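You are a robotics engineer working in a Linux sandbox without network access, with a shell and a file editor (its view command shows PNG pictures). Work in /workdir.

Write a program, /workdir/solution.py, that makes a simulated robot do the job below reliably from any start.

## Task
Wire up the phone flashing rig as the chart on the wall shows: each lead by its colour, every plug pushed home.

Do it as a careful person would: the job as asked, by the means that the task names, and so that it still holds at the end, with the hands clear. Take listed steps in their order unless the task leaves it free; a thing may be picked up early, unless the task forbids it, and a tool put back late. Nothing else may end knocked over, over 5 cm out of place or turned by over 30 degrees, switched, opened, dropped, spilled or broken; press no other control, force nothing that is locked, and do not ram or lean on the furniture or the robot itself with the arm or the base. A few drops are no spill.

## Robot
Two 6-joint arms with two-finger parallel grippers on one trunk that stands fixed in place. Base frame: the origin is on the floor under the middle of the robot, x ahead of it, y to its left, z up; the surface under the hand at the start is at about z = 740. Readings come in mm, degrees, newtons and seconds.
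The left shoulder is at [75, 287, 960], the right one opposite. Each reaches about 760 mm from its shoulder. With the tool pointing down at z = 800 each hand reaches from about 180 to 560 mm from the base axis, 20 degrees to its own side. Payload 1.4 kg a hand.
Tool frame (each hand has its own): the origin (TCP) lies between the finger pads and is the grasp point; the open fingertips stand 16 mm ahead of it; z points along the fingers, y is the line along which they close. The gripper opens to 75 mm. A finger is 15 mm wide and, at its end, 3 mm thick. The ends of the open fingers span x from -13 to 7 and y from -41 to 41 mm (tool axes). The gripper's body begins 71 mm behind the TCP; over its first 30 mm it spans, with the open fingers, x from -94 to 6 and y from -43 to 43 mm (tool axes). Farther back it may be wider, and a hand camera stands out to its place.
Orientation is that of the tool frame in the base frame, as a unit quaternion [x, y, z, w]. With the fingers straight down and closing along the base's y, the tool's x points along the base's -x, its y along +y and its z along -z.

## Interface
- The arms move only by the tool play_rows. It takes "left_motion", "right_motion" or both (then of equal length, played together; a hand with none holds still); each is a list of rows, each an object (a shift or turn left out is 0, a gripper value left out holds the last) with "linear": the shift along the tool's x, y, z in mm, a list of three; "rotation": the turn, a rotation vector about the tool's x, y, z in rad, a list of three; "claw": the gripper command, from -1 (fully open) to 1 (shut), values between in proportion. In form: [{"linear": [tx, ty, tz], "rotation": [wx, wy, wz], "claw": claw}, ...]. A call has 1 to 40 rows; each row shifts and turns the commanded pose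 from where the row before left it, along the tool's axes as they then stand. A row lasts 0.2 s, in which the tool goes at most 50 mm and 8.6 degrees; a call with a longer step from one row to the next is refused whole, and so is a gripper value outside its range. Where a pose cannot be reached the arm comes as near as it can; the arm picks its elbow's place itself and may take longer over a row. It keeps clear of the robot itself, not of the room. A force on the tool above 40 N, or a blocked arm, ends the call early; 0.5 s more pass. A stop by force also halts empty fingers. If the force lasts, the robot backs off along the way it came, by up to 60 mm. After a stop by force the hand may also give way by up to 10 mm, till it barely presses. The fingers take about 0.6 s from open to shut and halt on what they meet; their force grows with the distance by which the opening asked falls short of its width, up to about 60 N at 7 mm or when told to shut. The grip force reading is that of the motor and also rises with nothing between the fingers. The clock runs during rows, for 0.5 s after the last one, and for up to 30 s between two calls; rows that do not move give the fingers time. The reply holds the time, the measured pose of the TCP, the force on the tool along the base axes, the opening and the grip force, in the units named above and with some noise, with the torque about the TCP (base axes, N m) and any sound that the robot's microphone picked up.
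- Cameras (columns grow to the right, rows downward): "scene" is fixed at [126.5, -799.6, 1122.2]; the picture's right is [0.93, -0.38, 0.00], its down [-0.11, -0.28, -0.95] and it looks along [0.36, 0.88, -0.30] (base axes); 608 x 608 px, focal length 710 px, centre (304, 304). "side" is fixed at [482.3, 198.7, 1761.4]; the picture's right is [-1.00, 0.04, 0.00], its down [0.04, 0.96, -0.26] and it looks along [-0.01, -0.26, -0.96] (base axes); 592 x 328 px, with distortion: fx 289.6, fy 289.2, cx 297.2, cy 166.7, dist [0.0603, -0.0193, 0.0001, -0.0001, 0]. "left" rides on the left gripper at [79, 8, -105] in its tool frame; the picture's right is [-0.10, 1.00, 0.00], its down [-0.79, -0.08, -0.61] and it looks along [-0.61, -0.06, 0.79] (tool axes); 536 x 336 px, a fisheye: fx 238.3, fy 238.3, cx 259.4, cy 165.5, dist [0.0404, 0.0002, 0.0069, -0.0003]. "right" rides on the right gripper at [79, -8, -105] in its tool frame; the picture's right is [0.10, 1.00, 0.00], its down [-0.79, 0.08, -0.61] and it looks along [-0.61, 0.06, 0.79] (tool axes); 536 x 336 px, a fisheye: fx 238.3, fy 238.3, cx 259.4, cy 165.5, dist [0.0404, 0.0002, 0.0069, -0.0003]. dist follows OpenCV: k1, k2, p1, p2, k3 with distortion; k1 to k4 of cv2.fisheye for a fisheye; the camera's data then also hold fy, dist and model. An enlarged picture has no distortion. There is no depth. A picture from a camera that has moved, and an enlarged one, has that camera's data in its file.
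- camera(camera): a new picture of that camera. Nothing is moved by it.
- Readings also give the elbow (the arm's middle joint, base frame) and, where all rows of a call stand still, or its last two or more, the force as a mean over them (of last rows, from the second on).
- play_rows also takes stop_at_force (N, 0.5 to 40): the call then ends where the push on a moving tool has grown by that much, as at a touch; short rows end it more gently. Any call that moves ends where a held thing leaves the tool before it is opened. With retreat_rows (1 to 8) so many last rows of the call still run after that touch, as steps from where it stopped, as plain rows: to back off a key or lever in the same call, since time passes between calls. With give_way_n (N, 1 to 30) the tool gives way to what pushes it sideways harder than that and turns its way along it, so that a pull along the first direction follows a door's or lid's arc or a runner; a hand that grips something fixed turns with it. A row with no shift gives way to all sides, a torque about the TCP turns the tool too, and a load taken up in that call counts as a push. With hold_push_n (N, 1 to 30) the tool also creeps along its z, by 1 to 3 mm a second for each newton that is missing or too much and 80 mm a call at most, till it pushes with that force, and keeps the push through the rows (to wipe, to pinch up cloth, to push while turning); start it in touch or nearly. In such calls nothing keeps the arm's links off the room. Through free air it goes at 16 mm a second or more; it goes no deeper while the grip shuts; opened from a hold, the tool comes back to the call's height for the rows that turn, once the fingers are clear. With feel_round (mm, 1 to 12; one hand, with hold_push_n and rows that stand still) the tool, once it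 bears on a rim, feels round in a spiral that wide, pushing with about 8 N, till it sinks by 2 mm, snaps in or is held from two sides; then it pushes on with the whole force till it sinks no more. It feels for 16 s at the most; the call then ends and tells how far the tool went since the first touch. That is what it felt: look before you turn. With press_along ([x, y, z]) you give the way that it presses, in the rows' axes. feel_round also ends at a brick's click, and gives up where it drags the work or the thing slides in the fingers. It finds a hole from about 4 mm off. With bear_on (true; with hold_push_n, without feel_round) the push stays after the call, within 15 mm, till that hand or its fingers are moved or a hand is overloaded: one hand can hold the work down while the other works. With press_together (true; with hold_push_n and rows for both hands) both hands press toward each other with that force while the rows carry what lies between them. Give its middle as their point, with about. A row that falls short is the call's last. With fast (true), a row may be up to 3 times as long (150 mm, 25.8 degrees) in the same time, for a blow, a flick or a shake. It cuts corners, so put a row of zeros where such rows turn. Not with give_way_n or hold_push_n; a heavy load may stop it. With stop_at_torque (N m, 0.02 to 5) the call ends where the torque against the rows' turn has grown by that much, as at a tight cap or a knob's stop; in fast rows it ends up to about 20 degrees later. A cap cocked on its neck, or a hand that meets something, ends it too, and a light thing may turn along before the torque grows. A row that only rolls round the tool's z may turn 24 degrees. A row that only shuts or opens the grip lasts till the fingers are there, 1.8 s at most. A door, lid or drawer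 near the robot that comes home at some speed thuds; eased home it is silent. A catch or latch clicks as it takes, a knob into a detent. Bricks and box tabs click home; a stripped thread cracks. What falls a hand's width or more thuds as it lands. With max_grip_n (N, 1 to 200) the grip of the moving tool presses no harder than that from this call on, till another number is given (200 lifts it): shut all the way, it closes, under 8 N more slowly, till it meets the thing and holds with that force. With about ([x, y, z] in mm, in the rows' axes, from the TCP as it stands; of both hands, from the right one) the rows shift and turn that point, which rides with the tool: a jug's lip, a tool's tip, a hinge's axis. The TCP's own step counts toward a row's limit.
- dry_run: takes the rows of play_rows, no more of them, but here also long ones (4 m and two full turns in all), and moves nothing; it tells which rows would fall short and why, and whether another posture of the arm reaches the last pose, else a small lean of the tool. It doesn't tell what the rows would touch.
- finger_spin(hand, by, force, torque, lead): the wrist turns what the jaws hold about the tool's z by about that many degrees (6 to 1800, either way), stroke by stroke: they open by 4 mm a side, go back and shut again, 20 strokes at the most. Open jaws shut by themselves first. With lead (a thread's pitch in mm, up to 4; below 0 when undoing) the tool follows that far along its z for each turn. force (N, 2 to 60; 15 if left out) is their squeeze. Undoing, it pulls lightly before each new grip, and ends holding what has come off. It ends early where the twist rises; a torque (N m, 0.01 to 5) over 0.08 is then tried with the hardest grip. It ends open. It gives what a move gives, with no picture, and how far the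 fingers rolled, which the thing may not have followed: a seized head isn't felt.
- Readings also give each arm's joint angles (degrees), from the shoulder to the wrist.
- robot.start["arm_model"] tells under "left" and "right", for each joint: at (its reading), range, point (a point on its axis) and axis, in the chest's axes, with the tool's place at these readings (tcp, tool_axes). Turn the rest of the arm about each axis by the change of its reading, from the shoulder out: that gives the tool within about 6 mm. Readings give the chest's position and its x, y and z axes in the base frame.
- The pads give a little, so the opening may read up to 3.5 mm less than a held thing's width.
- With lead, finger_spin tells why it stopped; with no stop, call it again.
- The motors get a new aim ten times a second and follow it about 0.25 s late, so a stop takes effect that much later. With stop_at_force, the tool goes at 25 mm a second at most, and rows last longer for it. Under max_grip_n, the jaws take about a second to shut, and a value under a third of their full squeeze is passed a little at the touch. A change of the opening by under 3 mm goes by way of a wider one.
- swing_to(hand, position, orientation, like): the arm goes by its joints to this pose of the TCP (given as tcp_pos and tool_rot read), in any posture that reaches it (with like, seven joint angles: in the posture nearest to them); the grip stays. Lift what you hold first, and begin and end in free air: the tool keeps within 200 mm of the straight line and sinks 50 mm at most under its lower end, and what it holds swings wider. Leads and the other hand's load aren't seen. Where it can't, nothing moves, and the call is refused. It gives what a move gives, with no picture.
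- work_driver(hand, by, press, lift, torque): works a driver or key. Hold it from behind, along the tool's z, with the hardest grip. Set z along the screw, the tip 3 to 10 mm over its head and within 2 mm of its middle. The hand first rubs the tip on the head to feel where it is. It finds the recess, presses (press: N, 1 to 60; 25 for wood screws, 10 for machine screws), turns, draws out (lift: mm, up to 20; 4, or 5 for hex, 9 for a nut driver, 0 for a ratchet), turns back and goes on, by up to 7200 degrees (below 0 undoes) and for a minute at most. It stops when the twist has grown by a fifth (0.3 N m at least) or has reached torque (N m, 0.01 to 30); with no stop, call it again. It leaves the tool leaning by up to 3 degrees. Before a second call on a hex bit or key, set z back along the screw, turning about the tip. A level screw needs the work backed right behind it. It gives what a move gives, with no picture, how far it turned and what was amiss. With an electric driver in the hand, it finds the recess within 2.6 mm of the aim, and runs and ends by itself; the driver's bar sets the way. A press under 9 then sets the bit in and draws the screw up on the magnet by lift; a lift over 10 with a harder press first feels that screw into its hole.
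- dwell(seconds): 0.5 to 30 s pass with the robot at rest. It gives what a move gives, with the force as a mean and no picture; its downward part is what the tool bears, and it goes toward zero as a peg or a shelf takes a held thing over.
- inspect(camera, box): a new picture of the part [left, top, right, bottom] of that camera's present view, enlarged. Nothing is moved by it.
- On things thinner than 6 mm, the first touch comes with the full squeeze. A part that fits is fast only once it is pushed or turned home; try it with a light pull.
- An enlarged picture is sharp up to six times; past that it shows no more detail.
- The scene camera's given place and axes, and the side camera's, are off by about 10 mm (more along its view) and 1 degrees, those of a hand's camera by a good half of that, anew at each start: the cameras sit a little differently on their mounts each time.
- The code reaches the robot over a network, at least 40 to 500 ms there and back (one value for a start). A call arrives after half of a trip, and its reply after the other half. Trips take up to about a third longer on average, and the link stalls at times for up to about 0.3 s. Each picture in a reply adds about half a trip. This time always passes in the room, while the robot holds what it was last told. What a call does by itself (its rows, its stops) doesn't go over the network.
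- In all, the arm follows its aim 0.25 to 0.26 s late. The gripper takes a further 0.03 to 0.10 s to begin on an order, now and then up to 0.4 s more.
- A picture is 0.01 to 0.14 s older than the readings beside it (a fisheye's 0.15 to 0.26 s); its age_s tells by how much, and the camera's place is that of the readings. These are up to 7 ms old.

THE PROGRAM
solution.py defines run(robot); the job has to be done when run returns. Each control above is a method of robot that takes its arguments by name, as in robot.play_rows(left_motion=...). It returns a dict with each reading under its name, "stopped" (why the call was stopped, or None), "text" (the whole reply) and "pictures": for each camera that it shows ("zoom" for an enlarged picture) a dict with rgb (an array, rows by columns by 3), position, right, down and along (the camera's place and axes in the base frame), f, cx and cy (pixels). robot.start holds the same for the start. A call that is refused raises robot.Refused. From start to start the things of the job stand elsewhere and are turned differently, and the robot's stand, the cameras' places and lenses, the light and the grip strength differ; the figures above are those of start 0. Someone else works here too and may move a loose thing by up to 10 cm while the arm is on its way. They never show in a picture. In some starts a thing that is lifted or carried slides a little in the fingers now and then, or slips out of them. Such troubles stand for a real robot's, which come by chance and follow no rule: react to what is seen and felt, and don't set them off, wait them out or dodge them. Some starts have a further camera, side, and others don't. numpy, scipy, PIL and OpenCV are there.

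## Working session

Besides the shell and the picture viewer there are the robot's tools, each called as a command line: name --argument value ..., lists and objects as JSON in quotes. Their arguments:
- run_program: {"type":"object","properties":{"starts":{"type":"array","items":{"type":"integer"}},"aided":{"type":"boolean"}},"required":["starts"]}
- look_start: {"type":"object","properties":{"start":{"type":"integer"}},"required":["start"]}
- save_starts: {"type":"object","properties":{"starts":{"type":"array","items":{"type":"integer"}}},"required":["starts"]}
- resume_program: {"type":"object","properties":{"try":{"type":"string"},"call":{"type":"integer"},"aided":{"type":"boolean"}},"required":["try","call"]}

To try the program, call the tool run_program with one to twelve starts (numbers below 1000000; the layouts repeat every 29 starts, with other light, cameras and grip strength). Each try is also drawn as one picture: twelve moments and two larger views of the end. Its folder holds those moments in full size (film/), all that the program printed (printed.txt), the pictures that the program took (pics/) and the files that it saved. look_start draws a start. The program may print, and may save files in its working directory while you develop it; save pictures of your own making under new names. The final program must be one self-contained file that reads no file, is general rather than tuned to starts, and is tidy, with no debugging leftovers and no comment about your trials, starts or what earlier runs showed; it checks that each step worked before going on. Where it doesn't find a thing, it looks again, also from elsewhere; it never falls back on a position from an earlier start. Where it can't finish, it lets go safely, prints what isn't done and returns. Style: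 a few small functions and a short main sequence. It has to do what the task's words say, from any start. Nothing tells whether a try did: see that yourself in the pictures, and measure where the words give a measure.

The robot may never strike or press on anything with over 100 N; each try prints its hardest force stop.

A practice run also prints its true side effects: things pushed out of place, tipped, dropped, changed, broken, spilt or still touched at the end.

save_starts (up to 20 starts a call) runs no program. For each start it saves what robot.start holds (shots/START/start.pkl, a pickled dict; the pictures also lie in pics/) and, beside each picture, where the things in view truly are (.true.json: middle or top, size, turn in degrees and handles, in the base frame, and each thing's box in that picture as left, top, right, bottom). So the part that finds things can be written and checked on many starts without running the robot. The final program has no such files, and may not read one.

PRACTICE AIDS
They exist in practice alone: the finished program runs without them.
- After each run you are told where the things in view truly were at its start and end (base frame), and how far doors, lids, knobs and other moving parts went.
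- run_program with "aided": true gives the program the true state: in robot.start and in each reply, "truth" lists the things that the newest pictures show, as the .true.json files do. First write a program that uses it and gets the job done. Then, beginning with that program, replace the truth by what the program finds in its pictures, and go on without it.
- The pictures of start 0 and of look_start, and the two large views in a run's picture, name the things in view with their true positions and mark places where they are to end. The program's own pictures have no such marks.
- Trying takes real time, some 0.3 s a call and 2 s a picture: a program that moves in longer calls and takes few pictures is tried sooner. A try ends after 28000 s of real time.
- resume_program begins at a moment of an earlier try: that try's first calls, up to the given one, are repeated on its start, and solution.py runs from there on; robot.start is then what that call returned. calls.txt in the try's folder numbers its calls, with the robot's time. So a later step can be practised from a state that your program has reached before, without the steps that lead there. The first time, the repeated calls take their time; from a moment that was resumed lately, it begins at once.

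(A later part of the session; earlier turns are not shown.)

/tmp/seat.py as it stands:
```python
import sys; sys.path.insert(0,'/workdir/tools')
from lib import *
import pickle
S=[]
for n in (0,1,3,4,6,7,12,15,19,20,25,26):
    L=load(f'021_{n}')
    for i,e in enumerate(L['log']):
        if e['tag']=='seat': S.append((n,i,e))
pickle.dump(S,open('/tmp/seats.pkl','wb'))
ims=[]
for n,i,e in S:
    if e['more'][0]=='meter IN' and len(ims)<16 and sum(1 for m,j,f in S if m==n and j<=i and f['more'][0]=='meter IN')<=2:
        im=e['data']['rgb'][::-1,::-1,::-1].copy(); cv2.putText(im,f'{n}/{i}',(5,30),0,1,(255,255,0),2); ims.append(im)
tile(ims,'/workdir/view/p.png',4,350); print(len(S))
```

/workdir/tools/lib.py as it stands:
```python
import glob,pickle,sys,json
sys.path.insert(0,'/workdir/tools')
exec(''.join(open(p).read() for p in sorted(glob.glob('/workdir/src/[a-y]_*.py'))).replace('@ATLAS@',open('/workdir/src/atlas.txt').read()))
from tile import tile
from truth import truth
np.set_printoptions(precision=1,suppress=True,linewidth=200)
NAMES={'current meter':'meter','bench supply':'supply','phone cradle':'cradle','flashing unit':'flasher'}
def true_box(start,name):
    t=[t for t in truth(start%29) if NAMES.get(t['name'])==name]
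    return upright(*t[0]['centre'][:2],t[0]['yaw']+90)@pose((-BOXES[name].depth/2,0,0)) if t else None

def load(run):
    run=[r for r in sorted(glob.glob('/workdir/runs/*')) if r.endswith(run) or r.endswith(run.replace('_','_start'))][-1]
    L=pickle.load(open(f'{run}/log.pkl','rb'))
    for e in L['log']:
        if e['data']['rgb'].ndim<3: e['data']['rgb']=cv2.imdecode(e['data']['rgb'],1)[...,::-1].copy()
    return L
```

```bash
cd /workdir && cat src/e_plug.py src/f_plan.py
```

```text
# ---------------------------------------------------------------- seeing the plugs
# A plug's frame lies in the middle of its body's front: x along the metal tip, y across its width, z up.
Kind = namedtuple('Kind', 'width height length tip')
BARREL, USB_A, USB_C, LEAD = Kind(11, 11, 28, 10), Kind(17, 10, 27, 10), Kind(14, 9, 27, 7), Kind(4.5, 4.5, 0, 0)
OCTAGON = np.array([(np.cos(angle), np.sin(angle)) for angle in np.linspace(0, 2 * np.pi, 9)])
COLOURS = {'red', 'orange', 'white', 'green'}


def edgewise(kind):
    """The shape of a plug that stands on its narrow side."""
    return kind._replace(width=kind.height, height=kind.width)


def strength(rgb, colour):
    """How strongly each pixel shows a lead's colour."""
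    r, g, b = np.moveaxis(rgb.astype(np.float32), -1, 0)
    amber = np.minimum(r - g, g - b)
    return {'red': r - 2 * g + b, 'orange': 1.2 * amber + np.minimum(0.8 * r, 4 * amber), 'white': np.minimum(r, b),
            'green': 2 * (g - np.maximum(r, b))}[colour].clip(0)


def disc(size):
    return cv2.getStructuringElement(cv2.MORPH_ELLIPSE, (size, size))


def block(near, far, half, low, high):
    return np.array(list(product((near, far), (-half, half), (low, high))), float)


class Plan:
    """The table as a picture shows it, seen from above at 1 px a mm, with a map for each lead's colour."""
    LEVEL = TABLE + 5

    def __init__(self, picture, solids, middle, half):
        self.corner, self.eye = np.subtract(middle[:2], half), picture.pose[:3, 3]
        x, y = np.meshgrid(*(low + np.arange(2.0 * size) for low, size in zip(self.corner, half)))
        points = np.dstack([x, y, np.full_like(x, self.LEVEL)])
        rgb, clear = picture.sample(points), np.ones(picture.rgb.shape[:2], np.uint8)
        for place, corners in solids:
            inside = apply(place, np.linspace(corners[:, None], corners[None], 5).reshape(-1, 3))
            inside = inside[apply(inverse(picture.pose), inside)[:, 2] > 20]
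            if len(inside):
                cv2.fillConvexPoly(clear, cv2.convexHull(np.int32(picture.project(inside))), 0)
        self.seen = (cv2.remap(clear, np.float32(picture.project(points)), None, cv2.INTER_NEAREST) > 0) & (rgb.max(2) > 45)
        wood = np.where(self.seen[..., None], rgb, np.median(rgb[self.seen], axis=0) if self.seen.any() else 0)
        wood = cv2.medianBlur(np.uint8(wood), 45)
        self.maps = {colour: self.seen * np.float32(np.clip(
            2.5 * (strength(rgb, colour) - strength(wood, colour)) / (wood[..., 0] + 10.0) - 0.25, 0, 1)) for colour in COLOURS}
        self.rgb = rgb

    def plugs(self, colour, kind):
        """Rough poses of the plugs of that colour and about that shape."""
        bridged = cv2.morphologyEx(self.maps[colour], cv2.MORPH_CLOSE, disc(17))
        shade, found = np.pad(np.where(cv2.dilate(self.others(colour), disc(5)) > 0.4, bridged, self.maps[colour]), 50), []
        thick = cv2.morphologyEx(shade, cv2.MORPH_OPEN, disc(9))
        _, _, stats, middles = cv2.connectedComponentsWithStats(np.uint8(thick > 0.35))
        for column, row in np.int32(middles[1:][stats[1:, cv2.CC_STAT_AREA] > 70]):
            window, middle = shade[row - 48:row + 49, column - 48:column + 49], self.corner + (column - 50, row - 50)
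            slant = (middle - self.eye[:2]) / (self.eye[2] - self.LEVEL)
            scores = np.array([cv2.matchTemplate(window, stencil(kind, yaw, slant), cv2.TM_CCORR) for yaw in range(0, 360, 6)])
            turn, y, x = np.unravel_index(scores.argmax(), scores.shape)
            plug = upright(*middle + (x - 12, y - 12), 6 * turn, TABLE + kind.height / 2) @ pose((kind.length / 2, 0, 0))
            if scores.max() > (0.5 if self.shows(plug) else 0.62) and all(distance(plug, other) > 15 for other in found):
                found.append(plug)
        return found

    def others(self, colour):
        return np.max([self.maps[other] for other in COLOURS - {colour}], axis=0)

    def read(self, shade, points):
        return cv2.remap(np.float32(shade), np.float32(points[None, :, :2] - self.corner), None, cv2.INTER_LINEAR)[0]

    def shows(self, plug):
        return self.read(self.seen, around(plug, 25)).all()

    def clutter(self, colours, place, near, far, half, height=0):
        """The area in mm2 that leads of these colours, at this height, cover of a strip along a place's x."""
        points = apply(place, list(product(np.arange(near, far), np.arange(-half, half), [0])))
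        points += (points - self.eye) * height / (self.eye[2] - self.LEVEL - height)
        return sum(np.sum(self.read(self.maps[colour], points) > 0.5) for colour in colours)

    def strands(self, colour):
        """Poses on a lead of this colour, about every 20 mm."""
        points, found = self.corner + np.argwhere(self.maps[colour] > 0.6)[:, ::-1], []
        for middle in points[::10]:
            patch = points[np.linalg.norm(points - middle, axis=1) < 12]
            (thin, long), axes = np.linalg.eigh(np.cov(patch.T, bias=True))
            place = upright(*patch.mean(0), np.degrees(np.arctan2(*axes[::-1, 1])), TABLE + LEAD.height / 2)
            if thin < 4 and long > 35 and all(distance(place, other) > 18 for other in found):
                found.append(place)
        return found


def stencil(kind, yaw, slant):
    """Weights that answer to a plug's body with its lead behind it and none of its colour beside or before it."""
    def shadow(corners):
        points, mask = apply(upright(0, 0, yaw, 0) @ pose((kind.length / 2, 0, 0)), corners), np.zeros((73, 73), np.uint8)
        cv2.fillConvexPoly(mask, cv2.convexHull(np.int32(16 * (points[:, :2] + points[:, 2:] * slant + 36))), 1, shift=4)
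        return mask
    body, lead = shadow(body_corners(kind)), shadow(block(-kind.length - 16, -kind.length, 1.5, 0, 0))
    core, spine = cv2.erode(body, np.ones((3, 3))), shadow(block(-60, 0, 2.5, 0, 0))
    ring = cv2.dilate(body, np.ones((11, 11))) > cv2.dilate(body, np.ones((3, 3))) + cv2.dilate(spine, np.ones((5, 5)))
    parts = ((0.1, core), (0.6, core > spine), (0.3, lead > body), (-0.6, ring), (-0.3, shadow(block(8, 18, 4, 0, 0)) > body))
    return np.float32(sum(weight * part / max(part.sum(), 1) for weight, part in parts))


def around(plug, margin):
    return apply(plug, block(-14 - margin, margin - 14, margin, -6, 6))


def section(kind):
    """The closed outline of a body's cross-section, the top first."""
    half, top = kind.width / 2, kind.height / 2
    roof = np.array([(half, top - 0.7), (half - 0.7, top), (0.7 - half, top), (-half, top - 0.7)])
    return 5.75 * OCTAGON if kind == BARREL else np.r_[roof, -roof, roof[:1]]


def body_corners(kind):
    return np.array([(x, y, z) for x in (-0.3, 0.3 - kind.length) for y, z in section(kind)[1:]])


def match_outline(picture, colour, kind, place, reach):
    """Points on the rim of the plug's body, the outward ways from them, and the pixels where its colour ends."""
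    corners = body_corners(kind)
    pixels = picture.project(apply(place, corners))
    px_per_mm = picture.data['f'] / np.linalg.norm(place[:3, 3] - picture.pose[:3, 3])
    hull, points, normals = cv2.convexHull(np.float32(pixels), returnPoints=False).ravel(), [], []
    for a, b in zip(hull, np.roll(hull, -1)):
        (dx, dy), length = pixels[b] - pixels[a], np.linalg.norm(pixels[b] - pixels[a])
        for part in np.arange(0.7, length / px_per_mm - 0.6, 0.7) * px_per_mm / length:
            points.append(corners[a] + part * (corners[b] - corners[a]))
            normals.append((dy / length, -dx / length))
    points, normals = np.array(points), np.array(normals)
    steps = np.arange(-reach - 0.3, reach + 0.3, 0.05) * px_per_mm
    lines = picture.project(apply(place, points))[:, None] + steps[:, None] * normals[:, None]
    shade = cv2.GaussianBlur(strength(picture.rgb, colour), (0, 0), 1)
    profiles = cv2.remap(shade, np.float32(lines), None, cv2.INTER_LINEAR, borderMode=cv2.BORDER_REPLICATE)
    drops = cv2.blur(profiles[:, :-12] - profiles[:, 12:], (3, 1))
    sharp = drops.max(1) > 0.3 * np.percentile(drops.max(1), 75) + 4
    ends = lines[np.arange(len(lines)), drops.argmax(1) + 6]
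    picture.debug = ends[sharp]
    return points[sharp], normals[sharp], ends[sharp], px_per_mm, len(points)


def fit_plug(pictures, colour, kind, guess, doubts, reaches=(4, 2, 1, 1), slack=0.6):
    """The plug's pose from its outline, and the share of the outline that fits. The doubts are those of the guess.
    Shade and gloss may widen or narrow each outline a little, and each picture may be off by its slack."""
    middle, values = pose((-kind.length / 2, 0, 0)), np.zeros(6 + 4 * len(pictures))

    def placed(values):
        return guess @ middle @ nudge(values) @ inverse(middle)

    def misses(values):
        return np.concatenate([
            (((picture.project(apply(placed(values), points)) - ends) / px_per_mm + own[:2] + own[2:] * normals) * normals).sum(1)
            for picture, (points, normals, ends, px_per_mm, _), own in zip(pictures, matches, values[6:].reshape(-1, 4))]) / 0.25
    for reach in reaches:
        matches = [match_outline(picture, colour, kind, placed(values), reach) for picture in pictures]
        if any(len(points) < 10 for points, *_ in matches):
            return guess, 0
        values, left = settle(misses, values, np.r_[doubts, [slack, slack, slack / 2, slack / 2] * len(pictures)] / 4, 5)
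    return placed(values), np.sum(np.abs(left) < 2) / sum(count for *_, count in matches)


def plug_edges(kind):
    """Short pieces of the edges that show from behind a held plug: its rear face, its front's top, its sleeve's end."""
    pieces = []
    for x, rim in ((0.5 - kind.length, section(kind)), (-0.5, section(kind)[1:4]), (-kind.length - 11, 2.8 * OCTAGON)):
        for a, b in zip(rim, rim[1:]):
            ends = np.linspace((x, *a), (x, *b), round(np.linalg.norm(b - a) / 3.5) + 1)
            pieces += [np.linspace(c, d, 6)[1:-1] for c, d in zip(ends, ends[1:])]
    return np.array(pieces)


def fit_held(pictures, kind, guess):
    """The pose of the plug between the fingers, where it may sit higher or lower and pitched, and how well that fits.
    The pictures show it against different backgrounds; only edges that are in all of them count."""
    images = [cv2.GaussianBlur(np.log(np.float32(picture.rgb) + 20), (0, 0), 1) for picture in pictures]
    pieces, rear = plug_edges(kind), pose((-kind.length, 0, 0))

    def fitness(place):
        pixels = pictures[0].project(apply(place, pieces))
        along = pixels[:, -1:] - pixels[:, :1]
        across = 3 * along[..., ::-1] * (1, -1) / np.linalg.norm(along, axis=2, keepdims=True)
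        sides = np.array([[cv2.remap(image, np.float32(pixels + side * across), None, cv2.INTER_LINEAR) for image in images]
                          for side in (-1, 1)])
        return np.tanh(np.linalg.norm(np.mean(sides[0] - sides[1], axis=2), axis=2).min(0) / 0.25).mean()
    best = np.zeros(3)
    for steps in (((-0.5, 0.5), np.arange(-7, 7.1, 0.4), np.arange(-33, 33.1, 1.5)), np.outer((0.3, 0.15, 0.5), np.arange(-2, 3))):
        tries = best + list(product(*steps))
        places = [guess @ rear @ pose((0, y, z), (0, pitch, 0)) @ inverse(rear) for y, z, pitch in tries]
        scores = np.array([fitness(place) for place in places]) - 0.006 * np.minimum(np.abs(tries[:, 2]), 15)
        best = tries[scores.argmax()]
    return places[scores.argmax()], scores.max()


# ---------------------------------------------------------------- planning
# The wall chart, in the order of work: a lead that is plugged in at both ends hangs over the table as a loop,
# so the plugs that would lie under a loop come before it. A socket's gap is what shows between it and a plug that is home.
Socket = namedtuple('Socket', 'label colour kind box y z gap')
CHART = (Socket('meter OUT', 'orange', BARREL, 'meter', -33, 35.5, 0.6),
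         Socket('meter IN', 'red', BARREL, 'meter', 33, 35.5, 0.4),
         Socket('supply DC', 'red', BARREL, 'supply', 37, 35.5, 0.4),
         Socket('cradle BATTERY', 'orange', BARREL, 'cradle', 36.7, 25.5, 0.7),
         Socket('flasher POWER', 'white', USB_C, 'flasher', 35, 35.5, 1.2),
         Socket('flasher DATA', 'green', USB_A, 'flasher', -35, 35.5, 1.2),
         Socket('cradle PHONE', 'green', USB_C, 'cradle', -23.8, 63.3, 1.9),
         Socket('supply USB', 'white', USB_A, 'supply', -37, 35.5, 1.5))
HOISTS = {'flasher POWER': (-130, -90, 275), 'flasher DATA': (-70, -90, 330)}  # from the socket
Solid = namedtuple('Solid', 'place corners')
STAND = Solid(upright(0, 0, 0), block(-200, 165, 400, 0, 125))
Grasp = namedtuple('Grasp', 'tilt skew lean flipped')


def gripper(gap):
    """Points on the outside of the gripper, its wrist and its camera, in the tool's frame."""
    sections = ((16, -7, 3), (5, -18, 5), (-6, -29, 7), (-28, -51, 16), (-55, -94, 27), (-71, -94, 27))
    fingers = [(x, side * (gap / 2 + thick), z) for z, far, thick in sections for x in np.linspace(6, far, 4) for side in (-1, 1)]
    return np.array(fingers + list(product((6, -44, -94), (-45, 0, 45), (-72, -101, -180)))
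                    + list(product((72, 102), (-22, 0, 22), (-103, -135))))


def clearance(points, solids):
    """How far these points stay from the nearest solid."""
    gaps = []
    for place, corners in solids:
        local = apply(inverse(place), points)
        gaps.append(np.maximum(corners.min(0) - local, local - corners.max(0)).max(1).min())
    return min(gaps)


def hold(kind, grasp):
    """The tool's pose in the frame of a plug that lies on the table: its lower fingertip just reaches the table."""
    tilt, skew, lean, flipped = grasp
    back = 14 + 6 * tilt / 45 * (-1 if flipped else 1)
    rise = (kind.width / 2 + 3) * abs(np.sin(np.radians(lean))) - kind.height / 2
    return aimed((-back, 0, rise), skew + 180 * flipped, tilt, lean) @ pose((-min(6, tilt / 2), 0, -16))


def opening(kind, grasp):
    return kind.width + 9 + 0.4 * abs(grasp.skew)


GRASPS = sorted((Grasp(*values) for values in product((45, 38, 25, 10, -10), (0, 10, -10, 20, -20), (0, 12, -12), (0, 1))
                 if not (values[3] and values[0] > 10)),
                key=lambda grasp: 3 * (45 - grasp.tilt) + abs(grasp.skew) + abs(grasp.lean) ** 2 / 6 + 30 * grasp.flipped)
PLUGGING_GRASPS = [grasp for grasp in GRASPS if grasp.tilt >= 38]
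MOVING_GRASPS = sorted(GRASPS, key=PLUGGING_GRASPS.__contains__)
TOWING_GRASPS = [grasp for grasp in GRASPS if grasp.tilt < 38 and not grasp.lean]


def partner(socket):
    """The socket for the other end of the same lead."""
    return next(other for other in CHART if other.colour == socket.colour and other != socket)


class Rig:
    """What is known of the bench."""

    def __init__(self, hands, boxes):
        self.hands, self.boxes, self.hints = hands, boxes, {colour: [] for colour in COLOURS}
        self.filled = {}  # the sockets that have a plug, and whether it is known to be home
        self.moved = []  # where plugs lay that had to be moved

    def place(self, socket):
        return self.boxes[socket.box] @ pose((0, socket.y, socket.z))

    def outward(self, socket):
        """1 if the socket lies to the left of its partner, else -1."""
        return np.sign(self.place(socket)[1, 3] - self.place(partner(socket))[1, 3])

    def solids(self, margin=0):
        boxes = [Solid(self.boxes[name], block(-margin, box.depth + margin, box.width / 2 + margin, 0, box.height + margin))
                 for name, box in BOXES.items()]
        return boxes + [Solid(self.place(socket), block(-45 - margin, 0, 9 + margin, -6 - margin, 6 + margin))
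                        for socket in self.filled]

    def hoists(self, socket):
        """Where the socket's plug is hoisted to on its way, if at all."""
        wanted = socket.label in HOISTS and partner(socket) not in self.filled
        return [pose(self.place(socket)[:3, 3] + HOISTS[socket.label], (0, 0, -20))] if wanted else []

    def pluggers(self, socket):
        """The hands that can put a plug into this socket, the one on its side first."""
        places = [self.place(socket) @ pose((-back, 0, 0)) for back in (-10, 70)] + self.hoists(socket)
        goals = [place @ hold(socket.kind, GRASPS[0]) for place in places]
        near, far = sorted(self.hands, key=lambda hand: -hand.sign * self.place(socket)[1, 3])
        return [near, far] if far.margin(*goals) > 15 else [near]

    def grasps(self, hands, kind, plug, choices, room=7):
        """The ways in which these hands can take the plug, the best first."""
        solids = self.solids() + [STAND]
        for grasp in choices:
            goal = plug @ hold(kind, grasp)
            if clearance(apply(goal, gripper(opening(kind, grasp))), solids) > room:
                margins = [hand.margin(goal, shifted(goal, (0, 0, CLEAR - goal[2, 3]))) for hand in hands]
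                if max(margins) > room - 1:
                    yield hands[np.argmax(np.minimum(margins, 20))], grasp

    def call(self, hand):
        """Clear the other hand away for this one."""
        for other in self.hands:
            if other is not hand and other.pose()[1, 3] * other.sign < 380:
                rest(other)
        return hand
```

```bash
cd /workdir && cat src/g_find.py src/h_take.py
```

```text
# ---------------------------------------------------------------- finding a plug on the table
LOOKOUTS = list(product((430, 300), (380, 190, 0, -190, -380)))


def look_down(rig, socket, x, y):
    """Look at the table from above this place, and note the plugs that lie there."""
    goal = aimed((np.clip(x, 270, 440), np.clip(y, -420, 420), 930), 0, 0)
    able = [hand for hand in rig.pluggers(socket) if hand.margin(goal) > 15] or rig.hands
    hand = rig.call(max(able, key=lambda hand: hand.sign * y))
    hand.travel(goal)
    if hand.reading('finger_gap') < 70:
        hand.grip(75)
    picture = hand.look()
    plan, seen = Plan(picture, rig.solids(6), (400, picture.pose[1, 3]), (220, 220)), {}
    for colour in COLOURS:
        seen[colour] = [plug for plug in plan.plugs(colour, BARREL if colour in ('red', 'orange') else USB_C) if plug[0, 3] > 228]
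        rig.hints[colour] = seen[colour] + [hint for hint in rig.hints[colour] if not plan.shows(hint)
                                            and all(distance(hint, plug) > 50 for plug in seen[colour])]
    log('over', hand, picture, seen)
    return hand, plan, seen[socket.colour]


def flat(plug):
    return upright(plug[0, 3], plug[1, 3], heading(plug), plug[2, 3])


def examine(rig, hand, socket, rough):
    """Look closely at a plug: its pose if it fits the socket, else None."""
    picture = hand.zoom(around(rough, 45))
    plan, fits = Plan(picture, rig.solids(3), rough[:, 3], (70, 70)), []
    kinds = {end.kind for end in (socket, partner(socket)) if end not in rig.filled}
    for shape in kinds | {edgewise(socket.kind)}:
        for plug in plan.plugs(socket.colour, shape):
            if distance(plug, rough) < 40:
                plug, share = fit_plug([picture], socket.colour, shape, plug, (4, 4, 2, 2, 2, 8), slack=0.6 if len(kinds) == 1 else 0.1)
                fits.append((share, shape, plug) if shape in kinds else (share - 0.3, socket.kind, plug))
    share, kind, plug = max(fits, key=lambda fit: fit[0], default=(0, None, None))
    log('examine', hand, picture, socket, plug)
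    note('examine', hand.side, [(round(float(f[0]), 2), f[1].width) for f in fits], None if plug is None else twist(plug))
    return flat(plug) if share > 0.4 and kind == socket.kind else None


def find_plug(rig, socket):
    """A loose plug for the socket and the plan round it: looked for where one was last seen, then all over the table.
    Of two like plugs the socket gets the one on its own side, so that the lead is not wound round the others."""
    own, far = rig.place(socket)[1, 3], rig.place(partner(socket))[1, 3]
    side, choosy = rig.outward(socket), socket.kind == BARREL and partner(socket) not in rig.filled

    def likely(plugs):
        return [plug for plug in sorted(plugs, key=lambda plug: -side * plug[1, 3])
                if not choosy or side * (plug[1, 3] - (own + far) / 2) > -60]
    lookouts, tried = sorted(LOOKOUTS, key=lambda spot: abs(spot[1] - own - 150 * side) - spot[0] / 10), []
    while lookouts:
        hints = [hint for hint in likely(rig.hints[socket.colour]) if all(distance(hint, other) > 30 for other in tried)]
        tried += hints[:1]
        hand, plan, seen = look_down(rig, socket, *(hints[0][:2, 3] if hints else lookouts.pop(0)))
        for rough in likely(seen):
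            plug = examine(rig, hand, socket, rough) if distance(rough, hand.pose(), 2) < 170 else None
            if plug is not None:
                return plug, plan
    raise Trouble('its plug was not found')


# ---------------------------------------------------------------- taking a plug

def squared(held):
    """A plug's pose in the tool's frame once the shutting fingers have centred it and turned it square to them."""
    along, across = held[:3, 0] * (1, 0, 1), (0, np.sign(held[1, 1]), 0)
    along /= np.linalg.norm(along)
    return np.r_[np.c_[along, across, np.cross(along, across), apply(held, (-17, 0, 0)) * (1, 0, 1) + 17 * along], [[0, 0, 0, 1]]]


def holds(hand, kind):
    return -3.6 < hand.reading('finger_gap') - kind.width < 0.5


def crowded(plan, colour, kind, place):
    """Whether another lead lies or hangs where the fingers would come down."""
    return any(plan.clutter(COLOURS - {colour}, place, -34, -6, kind.width / 2 + 9, height) > 25 for height in (0, 15, 30))


def sight_plug(rig, hand, socket, plug, tool):
    """Come down over the plug, and see from two heights where it lies."""
    hand.travel(raised(plug @ tool, 70), 5)
    high = hand.zoom(around(plug, 40))
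    log('high', hand, high, socket, plug)
    seen = Plan(high, rig.solids(), plug[:, 3], (70, 70)).plugs(socket.colour, socket.kind)
    seen, guess, found = [other for other in seen if distance(other, plug) < 25], plug, None
    if seen:
        found, eye = apply(inverse(plug), [seen[0][:3, 3], high.pose[:3, 3]])
        guess = plug @ pose(found - (found - eye) * np.clip(found[0], -14, 6) / (found - eye)[0])
    hand.move(raised(guess @ tool, 24), 2)
    low = hand.zoom(around(guess, 24))
    log('low', hand, low, socket, guess)
    fitted, share = fit_plug([high, low], socket.colour, socket.kind, guess, (2.5, 6, 5, 3, 3, 4), (5, 3, 2, 1))
    note('found', found, 'guess', twist(guess)[:3], 'fit', twist(fitted), share)
    if share < 0.35 and not seen:
        raise Trouble('the plug no longer shows where it lay')
    return flat(fitted) if share >= 0.35 else plug


def part_leads(hand, goal, height):
    """Come down with shut fingers to this height and open them there, so that no other lead gets between them."""
    gap = hand.reading('finger_gap')
    hand.move(raised(goal, 45), 4)
    hand.grip(0)
    hand.move(raised(goal, height + 10), 2)
    hand.move(raised(goal, height), 1.2, tries=3)
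    note('part', twist(inverse(goal) @ hand.pose()), hand.reading('force'))
    log('part', hand, hand.zoom(apply(hand.pose(), block(-30, 30, 30, 10, 10))))
    hand.grip(gap)


def pinch(hand, goal, gap):
    """Lower the fingertips lightly onto the table, and shut them toward this gap."""
    hand.move(raised(goal, 13), 1.2)
    for height in (7, 3, -1, -4):
        if hand.reading('force')[2] < 6:
            hand.move(raised(goal, height), tries=1)
    note('down', twist(inverse(goal) @ hand.pose()), hand.reading('force'))
    log('down', hand, hand.zoom(apply(hand.pose(), block(-30, 30, 30, 10, 10))))
    hand.grip(gap)
    note('gap', hand.reading('finger_gap'), hand.reading('force'))


def let_go(hand):
    hand.grip(min(75, hand.reading('finger_gap') + 14))
    hand.move(raised(hand.pose(), 50), step=10, tries=1)


def set_down(hand, goal):
    hand.move(raised(goal, 22), 4, 15, 3)
    for height in (10, 4):
        hand.move(raised(goal, height), tries=1)
    let_go(hand)


def free_spots(rig, socket, plug, plan, least):
    """Bare places on the table, at least so far off, from which the plug is easy to take, the nearest first.
    The smallest plug is kept away from its lead's other end, as a tightly bent lead twists it onto its side."""
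    anchor, hands, steps = rig.place(partner(socket)), rig.pluggers(socket), range(-120, 121, 20)
    room = 370 * (socket.kind == USB_C and partner(socket) in rig.filled)

    def cost(move):
        return np.linalg.norm(move) + 3 * max(0, room - distance(shifted(plug, (*move[:2], 0)), anchor))
    for x, y, turn in sorted(product(steps, steps, (0, 25, -25, 50, -50)), key=cost):
        spot = shifted(plug, (x, y, 0)) @ pose(turn=(0, 0, turn))
        if (np.hypot(x, y) > least and spot[0, 3] > 260 and plan.shows(spot)
                and rig.boxes['flasher'][1, 3] - 90 < spot[1, 3] < rig.boxes['meter'][1, 3] + 150
                and (partner(socket) not in rig.filled or distance(spot, anchor) < max(400, distance(plug, anchor)))
                and clearance(around(spot, 20), rig.solids()) > 25 and plan.clutter(COLOURS - {socket.colour}, spot, -45, 10, 26, 15) < 10
                and any(rig.grasps(hands, socket.kind, spot, PLUGGING_GRASPS[:3], 15))):
            yield spot


def tows(rig, socket, plug, plan):
    """Holds on a plug's lead, and where to draw them so that it follows away from the boxes. A plugged-in end stays slack."""
    anchor, found = rig.place(partner(socket)), []
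    for place in plan.strands(socket.colour):
        reach = distance(place, plug)
        end = shifted(place, (place - plug)[:3, 3] * (40, 40, 0) / reach - (60, 0, 0))
        slack = partner(socket) not in rig.filled or distance(place, anchor) > reach + 40 and distance(end, anchor) + 1.5 * reach < 430
        if slack and 35 < reach < 220 and end[0, 3] > 240:
            found.append((reach + 80 * sum(crowded(plan, socket.colour, LEAD, spot) for spot in (place, end)), place, end))
    return [(place, end) for _, place, end in sorted(found, key=lambda item: item[0])]


def moving_grasps(rig, kind, place, ends):
    """Ways to take a plug or a lead at this place and put it at one of these ends: the hand, its grasp and the end."""
    hands = sorted(rig.hands, key=lambda hand: -hand.sign * place[1, 3])
    for room in (12, 4):
        for hand, grasp in islice(rig.grasps(hands, kind, place, TOWING_GRASPS if kind == LEAD else MOVING_GRASPS, room), 6):
            for end in ends:
                if any(rig.grasps([hand], kind, end, [grasp], 10)):
                    yield hand, grasp, end


def relays(rig, socket, plug, plan, least):
    """Ways to move a plug into the open, the best first: by its body to a free spot, else by its lead."""
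    choices = [(socket.kind, plug, list(islice(free_spots(rig, socket, plug, plan, least), 12)))]
    if clearance(around(plug, 20), rig.solids()) < 50:
        choices += [(LEAD, place, [end]) for place, end in tows(rig, socket, plug, plan)]
    for kind, place, ends in choices:
        for way in islice(moving_grasps(rig, kind, place, ends), 1):
            yield kind, place, *way


def transfer(rig, kind, place, hand, grasp, end, hemmed):
    """Take a plug or a lead at this place and put it down at the end."""
    start = place @ hold(kind, grasp)
    rig.call(hand).grip(opening(kind, grasp) + 3)
    hand.travel(raised(start, 60), 4)
    if hemmed:
        part_leads(hand, start, kind.height + 2)
    pinch(hand, start, 0.7 * min(kind.width, kind.height))
    goal = end @ inverse(place) @ hand.pose()
    hand.move(raised(hand.pose(), 20), step=8, tries=1)
    set_down(hand, goal)


def relay(rig, socket, plug, plan):
    """Move a plug that lies awkwardly, in another way if it has stayed put before; tells whether there was a way to."""
    tried = sum(distance(plug, other) < 15 for other in rig.moved)
    ways = list(islice(relays(rig, socket, plug, plan, 35 + 25 * (tried % 3)), tried + 1))
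    if not ways:
        note('no relay')
        return False
    kind, place, hand, grasp, end = ways[tried % len(ways)]
    note('relay', hand.side, kind.width, twist(inverse(plug) @ place), grasp, 'to', twist(end @ inverse(place) @ plug), tried)
    rig.moved.append(plug)
    transfer(rig, kind, place, hand, grasp, end, crowded(plan, socket.colour, kind, place))
    rig.hints[socket.colour].append(end @ inverse(place) @ plug)
    return True


def reach_plug(rig, socket, failures):
    """The plug for this socket, the plan round it, a hand and a grasp for it, and whether other leads are in the way.
    A plug that cannot be taken where it lies, or has given trouble there, is moved first."""
    for moves in range(4):
        plug, plan = find_plug(rig, socket)
        way = next(rig.grasps(rig.pluggers(socket), socket.kind, plug, PLUGGING_GRASPS), None)
        hemmed = crowded(plan, socket.colour, socket.kind, plug)
        awkward = way is None or not moves and failures + hemmed >= 2
        note('way', way and (way[0].side, tuple(way[1])), 'clutter', plan.clutter(COLOURS - {socket.colour}, plug, -28, -8, socket.kind.width / 2 + 7), 'over', hemmed)
        if not (awkward and moves < 3 and relay(rig, socket, plug, plan)):
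            break
    if way is None:
        raise Trouble('its plug lies out of reach')
    return plug, plan, *way, hemmed
```

```bash
cd /workdir && cat src/c_face.py src/d_calib.py
```

```text
# ---------------------------------------------------------------- seeing the boxes
# A box's frame lies at the foot of its front panel, in the middle: x into the box, y to the left, z up.
PANEL_MIDDLE = np.array([0, 0, 55])


def panel_grid(scale, side=0, rim=0):
    """The points of a panel's picture at so many px a mm, with margins in mm."""
    y, z = np.meshgrid(70 + side - (np.arange(round((140 + 2 * side) * scale)) + 0.5) / scale,
                       110 + rim - (np.arange(round((92 + 2 * rim) * scale)) + 0.5) / scale)
    return np.dstack([0 * y, y, z])


def detail(grey, scale):
    grey = grey.astype(np.float32)
    return cv2.GaussianBlur(grey, (0, 0), max(0.6, 0.25 * scale)) - cv2.GaussianBlur(grey, (0, 0), 2.5 * scale)


def seen_print(picture, place, grid, scale):
    return detail(np.log(picture.sample(apply(place, grid))[..., :2].mean(2) + 25), scale)


def known_print(name, scale):
    ink = np.float32([0, 1, 0.6])[PANELS[name]] * BOXES[name].ink
    return detail(cv2.resize(ink, None, fx=scale / 2, fy=scale / 2,
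                             interpolation=cv2.INTER_AREA if scale < 2 else cv2.INTER_LINEAR), scale)


def search_panel(picture, name, guess, side, rim, variants):
    """Slide a panel's print over the picture, on planes near the guess; gives the best match and its pose."""
    rows, columns = np.nonzero(PANELS[name])
    top, left = rows.min() // 2, columns.min() // 2
    template = known_print(name, 1)[top:rows.max() // 2 + 1, left:columns.max() // 2 + 1]
    grid, best = panel_grid(1, side, rim), (0, guess)
    grain = np.float32(np.random.default_rng(0).normal(0, 0.005, grid.shape[:2]))  # so that blank areas match nothing
    sight = apply(guess, PANEL_MIDDLE) - picture.pose[:3, 3]
    for farther, roll, yaw in variants:
        place = shifted(guess, sight * farther / sight[0]) @ pose(PANEL_MIDDLE, (roll, 0, yaw)) @ pose(-PANEL_MIDDLE)
        scores = cv2.matchTemplate(seen_print(picture, place, grid, 1) + grain, template, cv2.TM_CCOEFF_NORMED)
        _, score, _, (column, row) = cv2.minMaxLoc(scores[top:top + 2 * rim + 1, left:left + 2 * side + 1])
        if score > best[0]:
            best = score, place @ pose((0, side - column, rim - row))
    return best


def patch_corners(name, template):
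    """Where the print has 12 mm squares with edges both ways."""
    strength = cv2.cornerMinEigenVal(template, 40)
    trim = cv2.dilate(np.uint8(PANELS[name] == 2), np.ones((25, 25), np.uint8))
    return [(row - 24, column - 24) for row in range(24, 345, 16) for column in range(24, 537, 24)
            if strength[row, column] > 0.08 * strength.max() and not trim[row // 2, column // 2]]


def match_patches(picture, place, template, corners, reach):
    """Points of the print, and the pixels at which the picture shows them."""
    seen, pairs = seen_print(picture, place, panel_grid(4, reach, reach), 4), []
    for row, column in corners:
        scores = cv2.matchTemplate(seen[row:row + 48 + 8 * reach, column:column + 48 + 8 * reach],
                                   template[row:row + 48, column:column + 48], cv2.TM_CCOEFF_NORMED)
        _, score, _, (x, y) = cv2.minMaxLoc(scores)
        if score > 0.7 and 0 < min(x, y) and max(x, y) < 8 * reach:
            fine = [(a - c) / (2 * (a - 2 * b + c) - 1e-9) for a, b, c in (scores[y, x - 1:x + 2], scores[y - 1:y + 2, x])]
            point = np.array([0, 64 - column / 4, 104 - row / 4])
            pairs.append((point, point + (0, reach - (x + fine[0]) / 4, reach - (y + fine[1]) / 4)))
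    points, found = np.reshape(pairs, (-1, 2, 3)).transpose(1, 0, 2)
    return points, picture.project(apply(place, found))


def fit_panel(picture, name, guess, doubt, reaches=(4, 2, 1)):
    """The box's pose from its print, or None. The guess's turn is trusted to within doubt degrees."""
    template, place = known_print(name, 4), guess
    corners = patch_corners(name, template)
    px_per_mm = picture.data['f'] / np.linalg.norm(guess[:3, 3] - picture.pose[:3, 3])
    for reach in reaches:
        points, pixels = match_patches(picture, place, template, corners, reach)
        if len(points) < 8:
            return None

        def misses(six):
            return (picture.project(apply(guess @ nudge(six), points)) - pixels).ravel() / (0.15 * px_per_mm)
        six, left = settle(misses, twist(inverse(guess) @ place), [100] * 3 + [doubt] * 3)
        place = guess @ nudge(six)
    good = np.hypot(*left.reshape(-1, 2).T) < 2
    picture.note = (int(good.sum()), len(points), len(corners))
    return place if good.sum() >= max(8, 0.6 * len(points)) and np.ptp(points[good, 1]) > 20 else None


def find_panel(picture, name, guess, spread):
    """A rough pose of a box that stands within about spread mm of the guess, or None."""
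    depths, yaws = [x for x in range(-108, 109, 12) if abs(x) <= spread], range(-24, 25, 12) if spread > 50 else (-12, 0, 12)
    score, place = search_panel(picture, name, guess, spread + 10, 45, product(depths, (-4, 0, 4), yaws))
    for size in (1, 0.5):
        steps = [(-size * step, 0, size * step) for step in (7, 2, 6)]
        score, place = search_panel(picture, name, place, 10, 10, product(*steps))
    picture.score = score
    return place if score > 0.45 else None


def panel_outline(name, place, margin):
    half, top = BOXES[name].width / 2 + margin, BOXES[name].height + margin
    return apply(place, [(0, y, z) for y in (-half, half) for z in (15 - margin, top)])


# ---------------------------------------------------------------- calibration
FINGERTIPS = np.array([[3.5, -41.4, 16.0], [3.5, 41.4, 16.0]])
Sighting = namedtuple('Sighting', 'hand joints slack name box')


def rest(hand):
    hand.travel(aimed((370, 400 * hand.sign, 960), 20 * hand.sign, 50))


def see_fingertips(hand):
    """Where the open fingertips show in the hand's camera, against two stretches of wall: x/z and y/z of each."""
    greys = []
    for yaw, tilt in ((15, 60), (30, 70)):
        hand.move(aimed((380, 400 * hand.sign, 980), yaw * hand.sign, tilt))
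        picture = hand.picture(hand.enlarge((160, 70, 360, 270)))
        log('tips', hand, picture)
        greys.append(cv2.GaussianBlur(picture.rgb.max(2), (0, 0), 1))
    grey = np.max(greys, axis=0)
    _, labels, stats, _ = cv2.connectedComponentsWithStats(np.uint8(grey < 0.55 * np.percentile(grey, 70)))
    fingers = np.isin(labels, [i for i in np.unique(labels[-1]) if i and stats[i, cv2.CC_STAT_AREA] > 3000])
    tops = np.where(fingers.any(0), fingers.argmax(0), len(grey))
    tips = []
    for columns in np.array_split(np.arange(len(tops)), 2):
        top = tops[columns].min()
        tips.append((columns[tops[columns] <= top + 2].mean(), top))
    return (np.array(tips) - (picture.data['cx'], picture.data['cy'])) / picture.data['f']


def sight_box(hand, name, guess, spread):
    """Look closely at a box's panel; gives its pose, or None."""
    picture = hand.zoom(panel_outline(name, guess, spread / 2 + 10))
    rough = find_panel(picture, name, guess, spread)
    place = None if rough is None else fit_panel(picture, name, rough, 15)
    log('sight', hand, picture, name, place)
    return place


def view_of(box, yaw=0, tilt=50, lean=0):
    """A pose from which the panel shows just below the fingertips."""
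    return box @ aimed(PANEL_MIDDLE, yaw, tilt, lean) @ pose((-9, 0, -120))


def level(place):
    return upright(place[0, 3], place[1, 3], heading(place))


def calibrate(hands, sightings, boxes):
    """Fit the joints' offsets, the cameras' mounts and the boxes' places to all that was seen."""
    names, middle = sorted({s.name for s in sightings}), pose(PANEL_MIDDLE)

    def misses(values):
        places = {name: upright(*three) for name, three in zip(names, values[24:].reshape(-1, 3))}
        parts = []
        for hand, own in zip(hands, values[:24].reshape(2, 12)):
            mount = hand.nominal_mount @ nudge(own)
            tips = apply(inverse(mount), FINGERTIPS)
            parts.append((tips[:, :2] / tips[:, 2:] - hand.tips).ravel() / 0.002)
            for s in (s for s in sightings if s.hand is hand):
                seen = hand.forward(s.joints + own[6:])[0] @ s.slack @ mount @ s.box
                parts.append(twist(inverse(places[s.name] @ middle) @ seen @ middle) / (2.5, 3, 2, 0.5, 0.7, 0.5))
        return np.concatenate(parts)
    start = [(*twist(inverse(hand.nominal_mount) @ hand.mount), *hand.offsets) for hand in hands]
    start += [(*boxes[name][:2, 3], heading(boxes[name])) for name in names]
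    doubts = [9, 9, 9, 0.8, 0.8, 0.8, 1, 1.2, 1.2, 5, 3, 3] * 2 + [1e4] * 3 * len(names)
    values, left = settle(misses, np.concatenate(start), doubts, 4)
    for hand, own in zip(hands, values[:24].reshape(2, 12)):
        hand.mount, hand.offsets = hand.nominal_mount @ nudge(own), own[6:]
    boxes.update({name: upright(*three) for name, three in zip(names, values[24:].reshape(-1, 3))})


def search_box(hand, name, boxes):
    """A rough pose of a box, from wide pictures taken near where it should stand in the row."""
    row = list(BOXES)
    y = np.mean([place[1, 3] + 170 * row.index(other) for other, place in boxes.items()] or [245]) - 170 * row.index(name)
    for x, aside in product((370, 320), (0, 70, -70)):
        hand.move(aimed((x, hand.sign * max(hand.sign * (y + aside), -120), 900), 0, 50))
        place = find_panel(hand.look(), name, upright(500, y + aside, 0), 130)
        if place is not None:
            return level(place)
    raise Trouble(f'the {name} could not be found')


def survey(hands):
    """Find the four boxes, and calibrate both arms on them."""
    views = ((1, 0, 50, 0, 0), (0, 0, 50, 0, 0), (0, 30, 45, 15, 0), (0, -25, 38, -15, 0), (0, 0, 45, 0, 90),
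             (1, -30, 55, 10, 0), (1, 25, 45, -15, 0), (2, -15, 45, 0, 0), (1, -10, 35, 0, 70))
    boxes, sightings = {}, []
    for hand in hands:
        hand.tips = see_fingertips(hand)
    calibrate(hands, sightings, boxes)
    for hand in hands:
        for index, yaw, tilt, lean, back in views:
            name = list(BOXES)[::hand.sign][index]
            if name not in boxes:
                boxes[name] = search_box(hand, name, boxes)
            hand.move(view_of(boxes[name], yaw * hand.sign, tilt, lean * hand.sign) @ pose((0, 0, -back)))
            place = sight_box(hand, name, boxes[name], 36)
            if place is None:  # the box may have been moved
                boxes[name], sightings = search_box(hand, name, boxes), [s for s in sightings if s.name != name]
                continue
            slack = inverse(hand.forward(hand.joints())[0]) @ hand.read_pose()
            sightings.append(Sighting(hand, hand.joints(), slack, name, inverse(hand.pose() @ hand.mount) @ place))
            calibrate(hands, sightings, boxes)
        rest(hand)
        if sum(s.hand is hand for s in sightings) < 3:
            raise Trouble(f'the {hand.side} arm could not be calibrated')
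    return boxes
```

```bash
cd /workdir && ls runs | tail -12; cat tools/pick.py; grep -n "" runs/033_115/notes.txt | cut -c1-220 | sed -n '1,400p' | grep -n -E "=====|TROUBLE|relay|examine|way " | cut -c1-230 | tail -50
```

```text
032_start107
032_start108
032_start110
032_start111
033_start100
033_start103
033_start107
033_start110
033_start112
033_start113
033_start114
033_start115
import sys; sys.path.insert(0,'/workdir/tools')
from lib import *
ims=[]; cols,size=int(sys.argv[1]),int(sys.argv[2])
for spec in sys.argv[3:]:
    run,idx=spec.split(':'); L=load(run)
    for i in map(int,idx.split(',')):
        e=L['log'][i]; im=np.clip(255*(e['data']['rgb']/255.)**.7,0,255).astype(np.uint8)[::-1,::-1,::-1].copy()
        if im.shape[1]>1.3*im.shape[0]: im=im[:,100:436]
        im=cv2.resize(im,(size,size),interpolation=cv2.INTER_AREA)
        cv2.putText(im,f"{run[4:]}/{i} {e['tag']}",(5,20),0,.6,(255,255,0),2); ims.append(im)
while len(ims)%cols: ims.append(0*ims[0])
cv2.imwrite('/workdir/view/p.png',np.concatenate([np.concatenate(ims[i:i+cols],1) for i in range(0,len(ims),cols)]))grep: runs/033_115/notes.txt: No such file or directory
```

```bash
cd /workdir && cat dev/seat.py; cat tools/story2.py; cat tools/relays.py; cat tools/replan.py
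```

```text
plain_push, COUNT = push, [0, 0]


def before(rig, socket, held, gap, rise=0, aside=0):
    yaw = (7, -7)[COUNT[0] % 2]
    return rig.place(socket) @ pose((-gap, aside, rise), (0, -2.5, yaw)) @ pose((-socket.kind.tip, 0, 0)) @ inverse(held)


def push(rig, hand, socket, **options):
    COUNT[0] += bool(options)
    return plain_push(rig, hand, socket, **options)
import sys,glob,re,os
for d in sorted(glob.glob(f'/workdir/runs/{sys.argv[1]}_*'),key=lambda d:int(d.split('start')[-1])):
    out=[]; chk=None
    for l in (open(d+'/notes.txt') if os.path.exists(d+'/notes.txt') else []):
        l=re.sub(r'\[(cp)?\d+( \w+)?\] ','',l)
        if '===== check' in l:
            if not chk: out.append('| check@'+l.split(' t=')[1].split('.')[0])
            chk=l.split(' t=')[0].split()[-1]
        elif l.startswith('seat'):
            if float(l.split()[-1])>.7 or float(l.split()[-3])<.6: out.append(f'{chk or ""}:{l.split()[-1]}'+(f'/{l.split()[-3]}' if float(l.split()[-3])<.6 else ''))
        elif '=====' in l: chk=None; out.append('| '+l.split(' t=')[0].split()[-1]+'@'+l.split(' t=')[1].split('.')[0])
        elif l.startswith('TROUBLE'): out.append('!'+l[8:].strip().replace('the ','').replace('fingers did not shut on plug as they should','gap')[:28])
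        elif l.startswith('relay'): out.append('relay'+('B' if float(l.split()[2])>5 else 'L'))
        elif l.startswith('no relay'): out.append('norelay')
        elif l.startswith('EXP'): out.append('<'+l.split()[1][0]+l.split()[2]+'>')
        elif l.startswith('felt'): out.append('s' if 'snap' in l else 'SANK' if 'sank' in l else 'F')
        elif l.startswith('push'): out.append('P'+l.split()[1]+('s' if 'snap' in l else ''))
        elif l.startswith('press'): out.append('x'+l.split()[1]+('s' if 'True' in l else ''))
        elif l.startswith(('free','caught')): out.append(l.split()[0])
        elif l.startswith('part'): out.append('p')
        elif l.startswith('entered'): out.append('('+','.join(f'{float(v):.0f}' for v in l.split()[2:])+')')
        elif l.startswith('refound'): out.append('refound')
        elif l.startswith('HEARD') and 'snap' not in l: out.append(l.split(None,2)[2].strip().upper())
        elif l.startswith('STOP') and 'limit' in l: out.append('40N')
    print('##',d.split('start')[-1],' '.join(out),'=>',open(d+'/printed.txt').read().strip().replace('All four leads are plugged in as the chart shows.','OK')[:150])
import sys,glob,re,numpy as np
from collections import defaultdict
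R=defaultdict(list)
arr=lambda t:np.array(t.split(),float)
for b in sys.argv[1].split(','):
  for f in sorted(glob.glob(f'/workdir/runs/{b}_*')):
    for s in open(f+'/notes.txt').read().split('=====')[1:]:
        for m in re.finditer(r'examine \w+ \[.*?\] \[([^\]]*)\]\nway[^\n]*\nrelay (\w+) ([\d.]+) \[([^\]]*)\] Grasp\(tilt=(-?\d+), skew=(-?\d+), lean=(-?\d+), flipped=(\d)\) to \[([^\]]*)\]',s):
            nxt=re.search(r'examine \w+ \[[^\n]*?\] \[([^\]]*)\]\nway (\S)',s[m.end():])
            if not nxt: continue
            a,t,n=arr(m[1]),arr(m[9]),arr(nxt[1])
            R[('L' if m[3]=='4.5' else 'B',abs(int(m[7])))].append(f"{np.hypot(*(t-a)[:2]):.0f}>{np.hypot(*(t-n)[:2]):.0f}{'' if nxt[2]!='N' else 'N'}")
for k,v in sorted(R.items()): print(k,' '.join(v))
# replan.py run:label:nth ... : plan relays offline
import sys; sys.path.insert(0,'/workdir/tools')
from lib import *
import lib, time
lib.note=lambda *a: print(*a)
ims=[]
for spec in sys.argv[1:]:
    run,lab,nth=spec.split(':'); D=load(run); L=D['log']
    class R: start=D['start']
    hands=Hand(R,'left'),Hand(R,'right')
    for h,(m,o) in zip(hands,D['cal']): h.mount,h.offsets=m,o
    sock=[s for s in CHART if s.label.endswith(lab)][0]
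    idx=[i for i,e in enumerate(L) if e['tag']=='examine' and e['more'][0]==sock.label and e['more'][1] is not None and i+1<len(L) and L[i+1]['tag'] in('down','high','part') ] or [i for i,e in enumerate(L) if e['tag']=='examine' and e['more'][0]==sock.label and e['more'][1] is not None][-1:]
    i=idx[int(nth)]; plug=flat(L[i]['more'][1]); o=[e for e in L[:i] if e['tag']=='over'][-1]
    boxes={k:level([e for e in L[:i] if e['tag'] in('panel','sight') and e['more'][0]==k and e['more'][1] is not None][-1]['more'][1]) for k in BOXES}
    rig=Rig(hands,boxes); rig.filled={s:True for s in CHART[:CHART.index(sock)]}
    pic=Picture(o['data'],o['pose']); plan=Plan(pic,rig.solids(6),(400,pic.pose[1,3]),(220,220))
    print(spec,twist(plug)[[0,1,5]]); t=time.time()
    im=np.uint8(255*(plan.rgb[...,::-1]/255.)**.7*(.6+.4*plan.seen[...,None])).copy()
    px=lambda p:tuple(np.int32(p[:2,3]-plan.corner).tolist())
    for p in plan.strands(sock.colour): cv2.circle(im,px(p),2,(255,0,255),-1)
    for k,(kind,place,hand,grasp,end) in enumerate(islice(lib.relays(rig,sock,plug,plan,35),3)):
        print('  ',kind.width,hand.side,tuple(grasp),twist(place)[[0,1,5]],twist(end)[[0,1,5]],round(time.time()-t,1))
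        cv2.arrowedLine(im,px(place),px(end),[(255,0,0),(255,255,0),(0,0,0)][k],2 if k==0 else 1)
    ims.append(im.transpose(1,0,2)[::-1,::-1])
while len(ims)%3: ims.append(0*ims[0])
cv2.imwrite('/workdir/view/p.png',np.concatenate([np.concatenate(ims[i:i+3],1) for i in range(0,len(ims),3)]))
```

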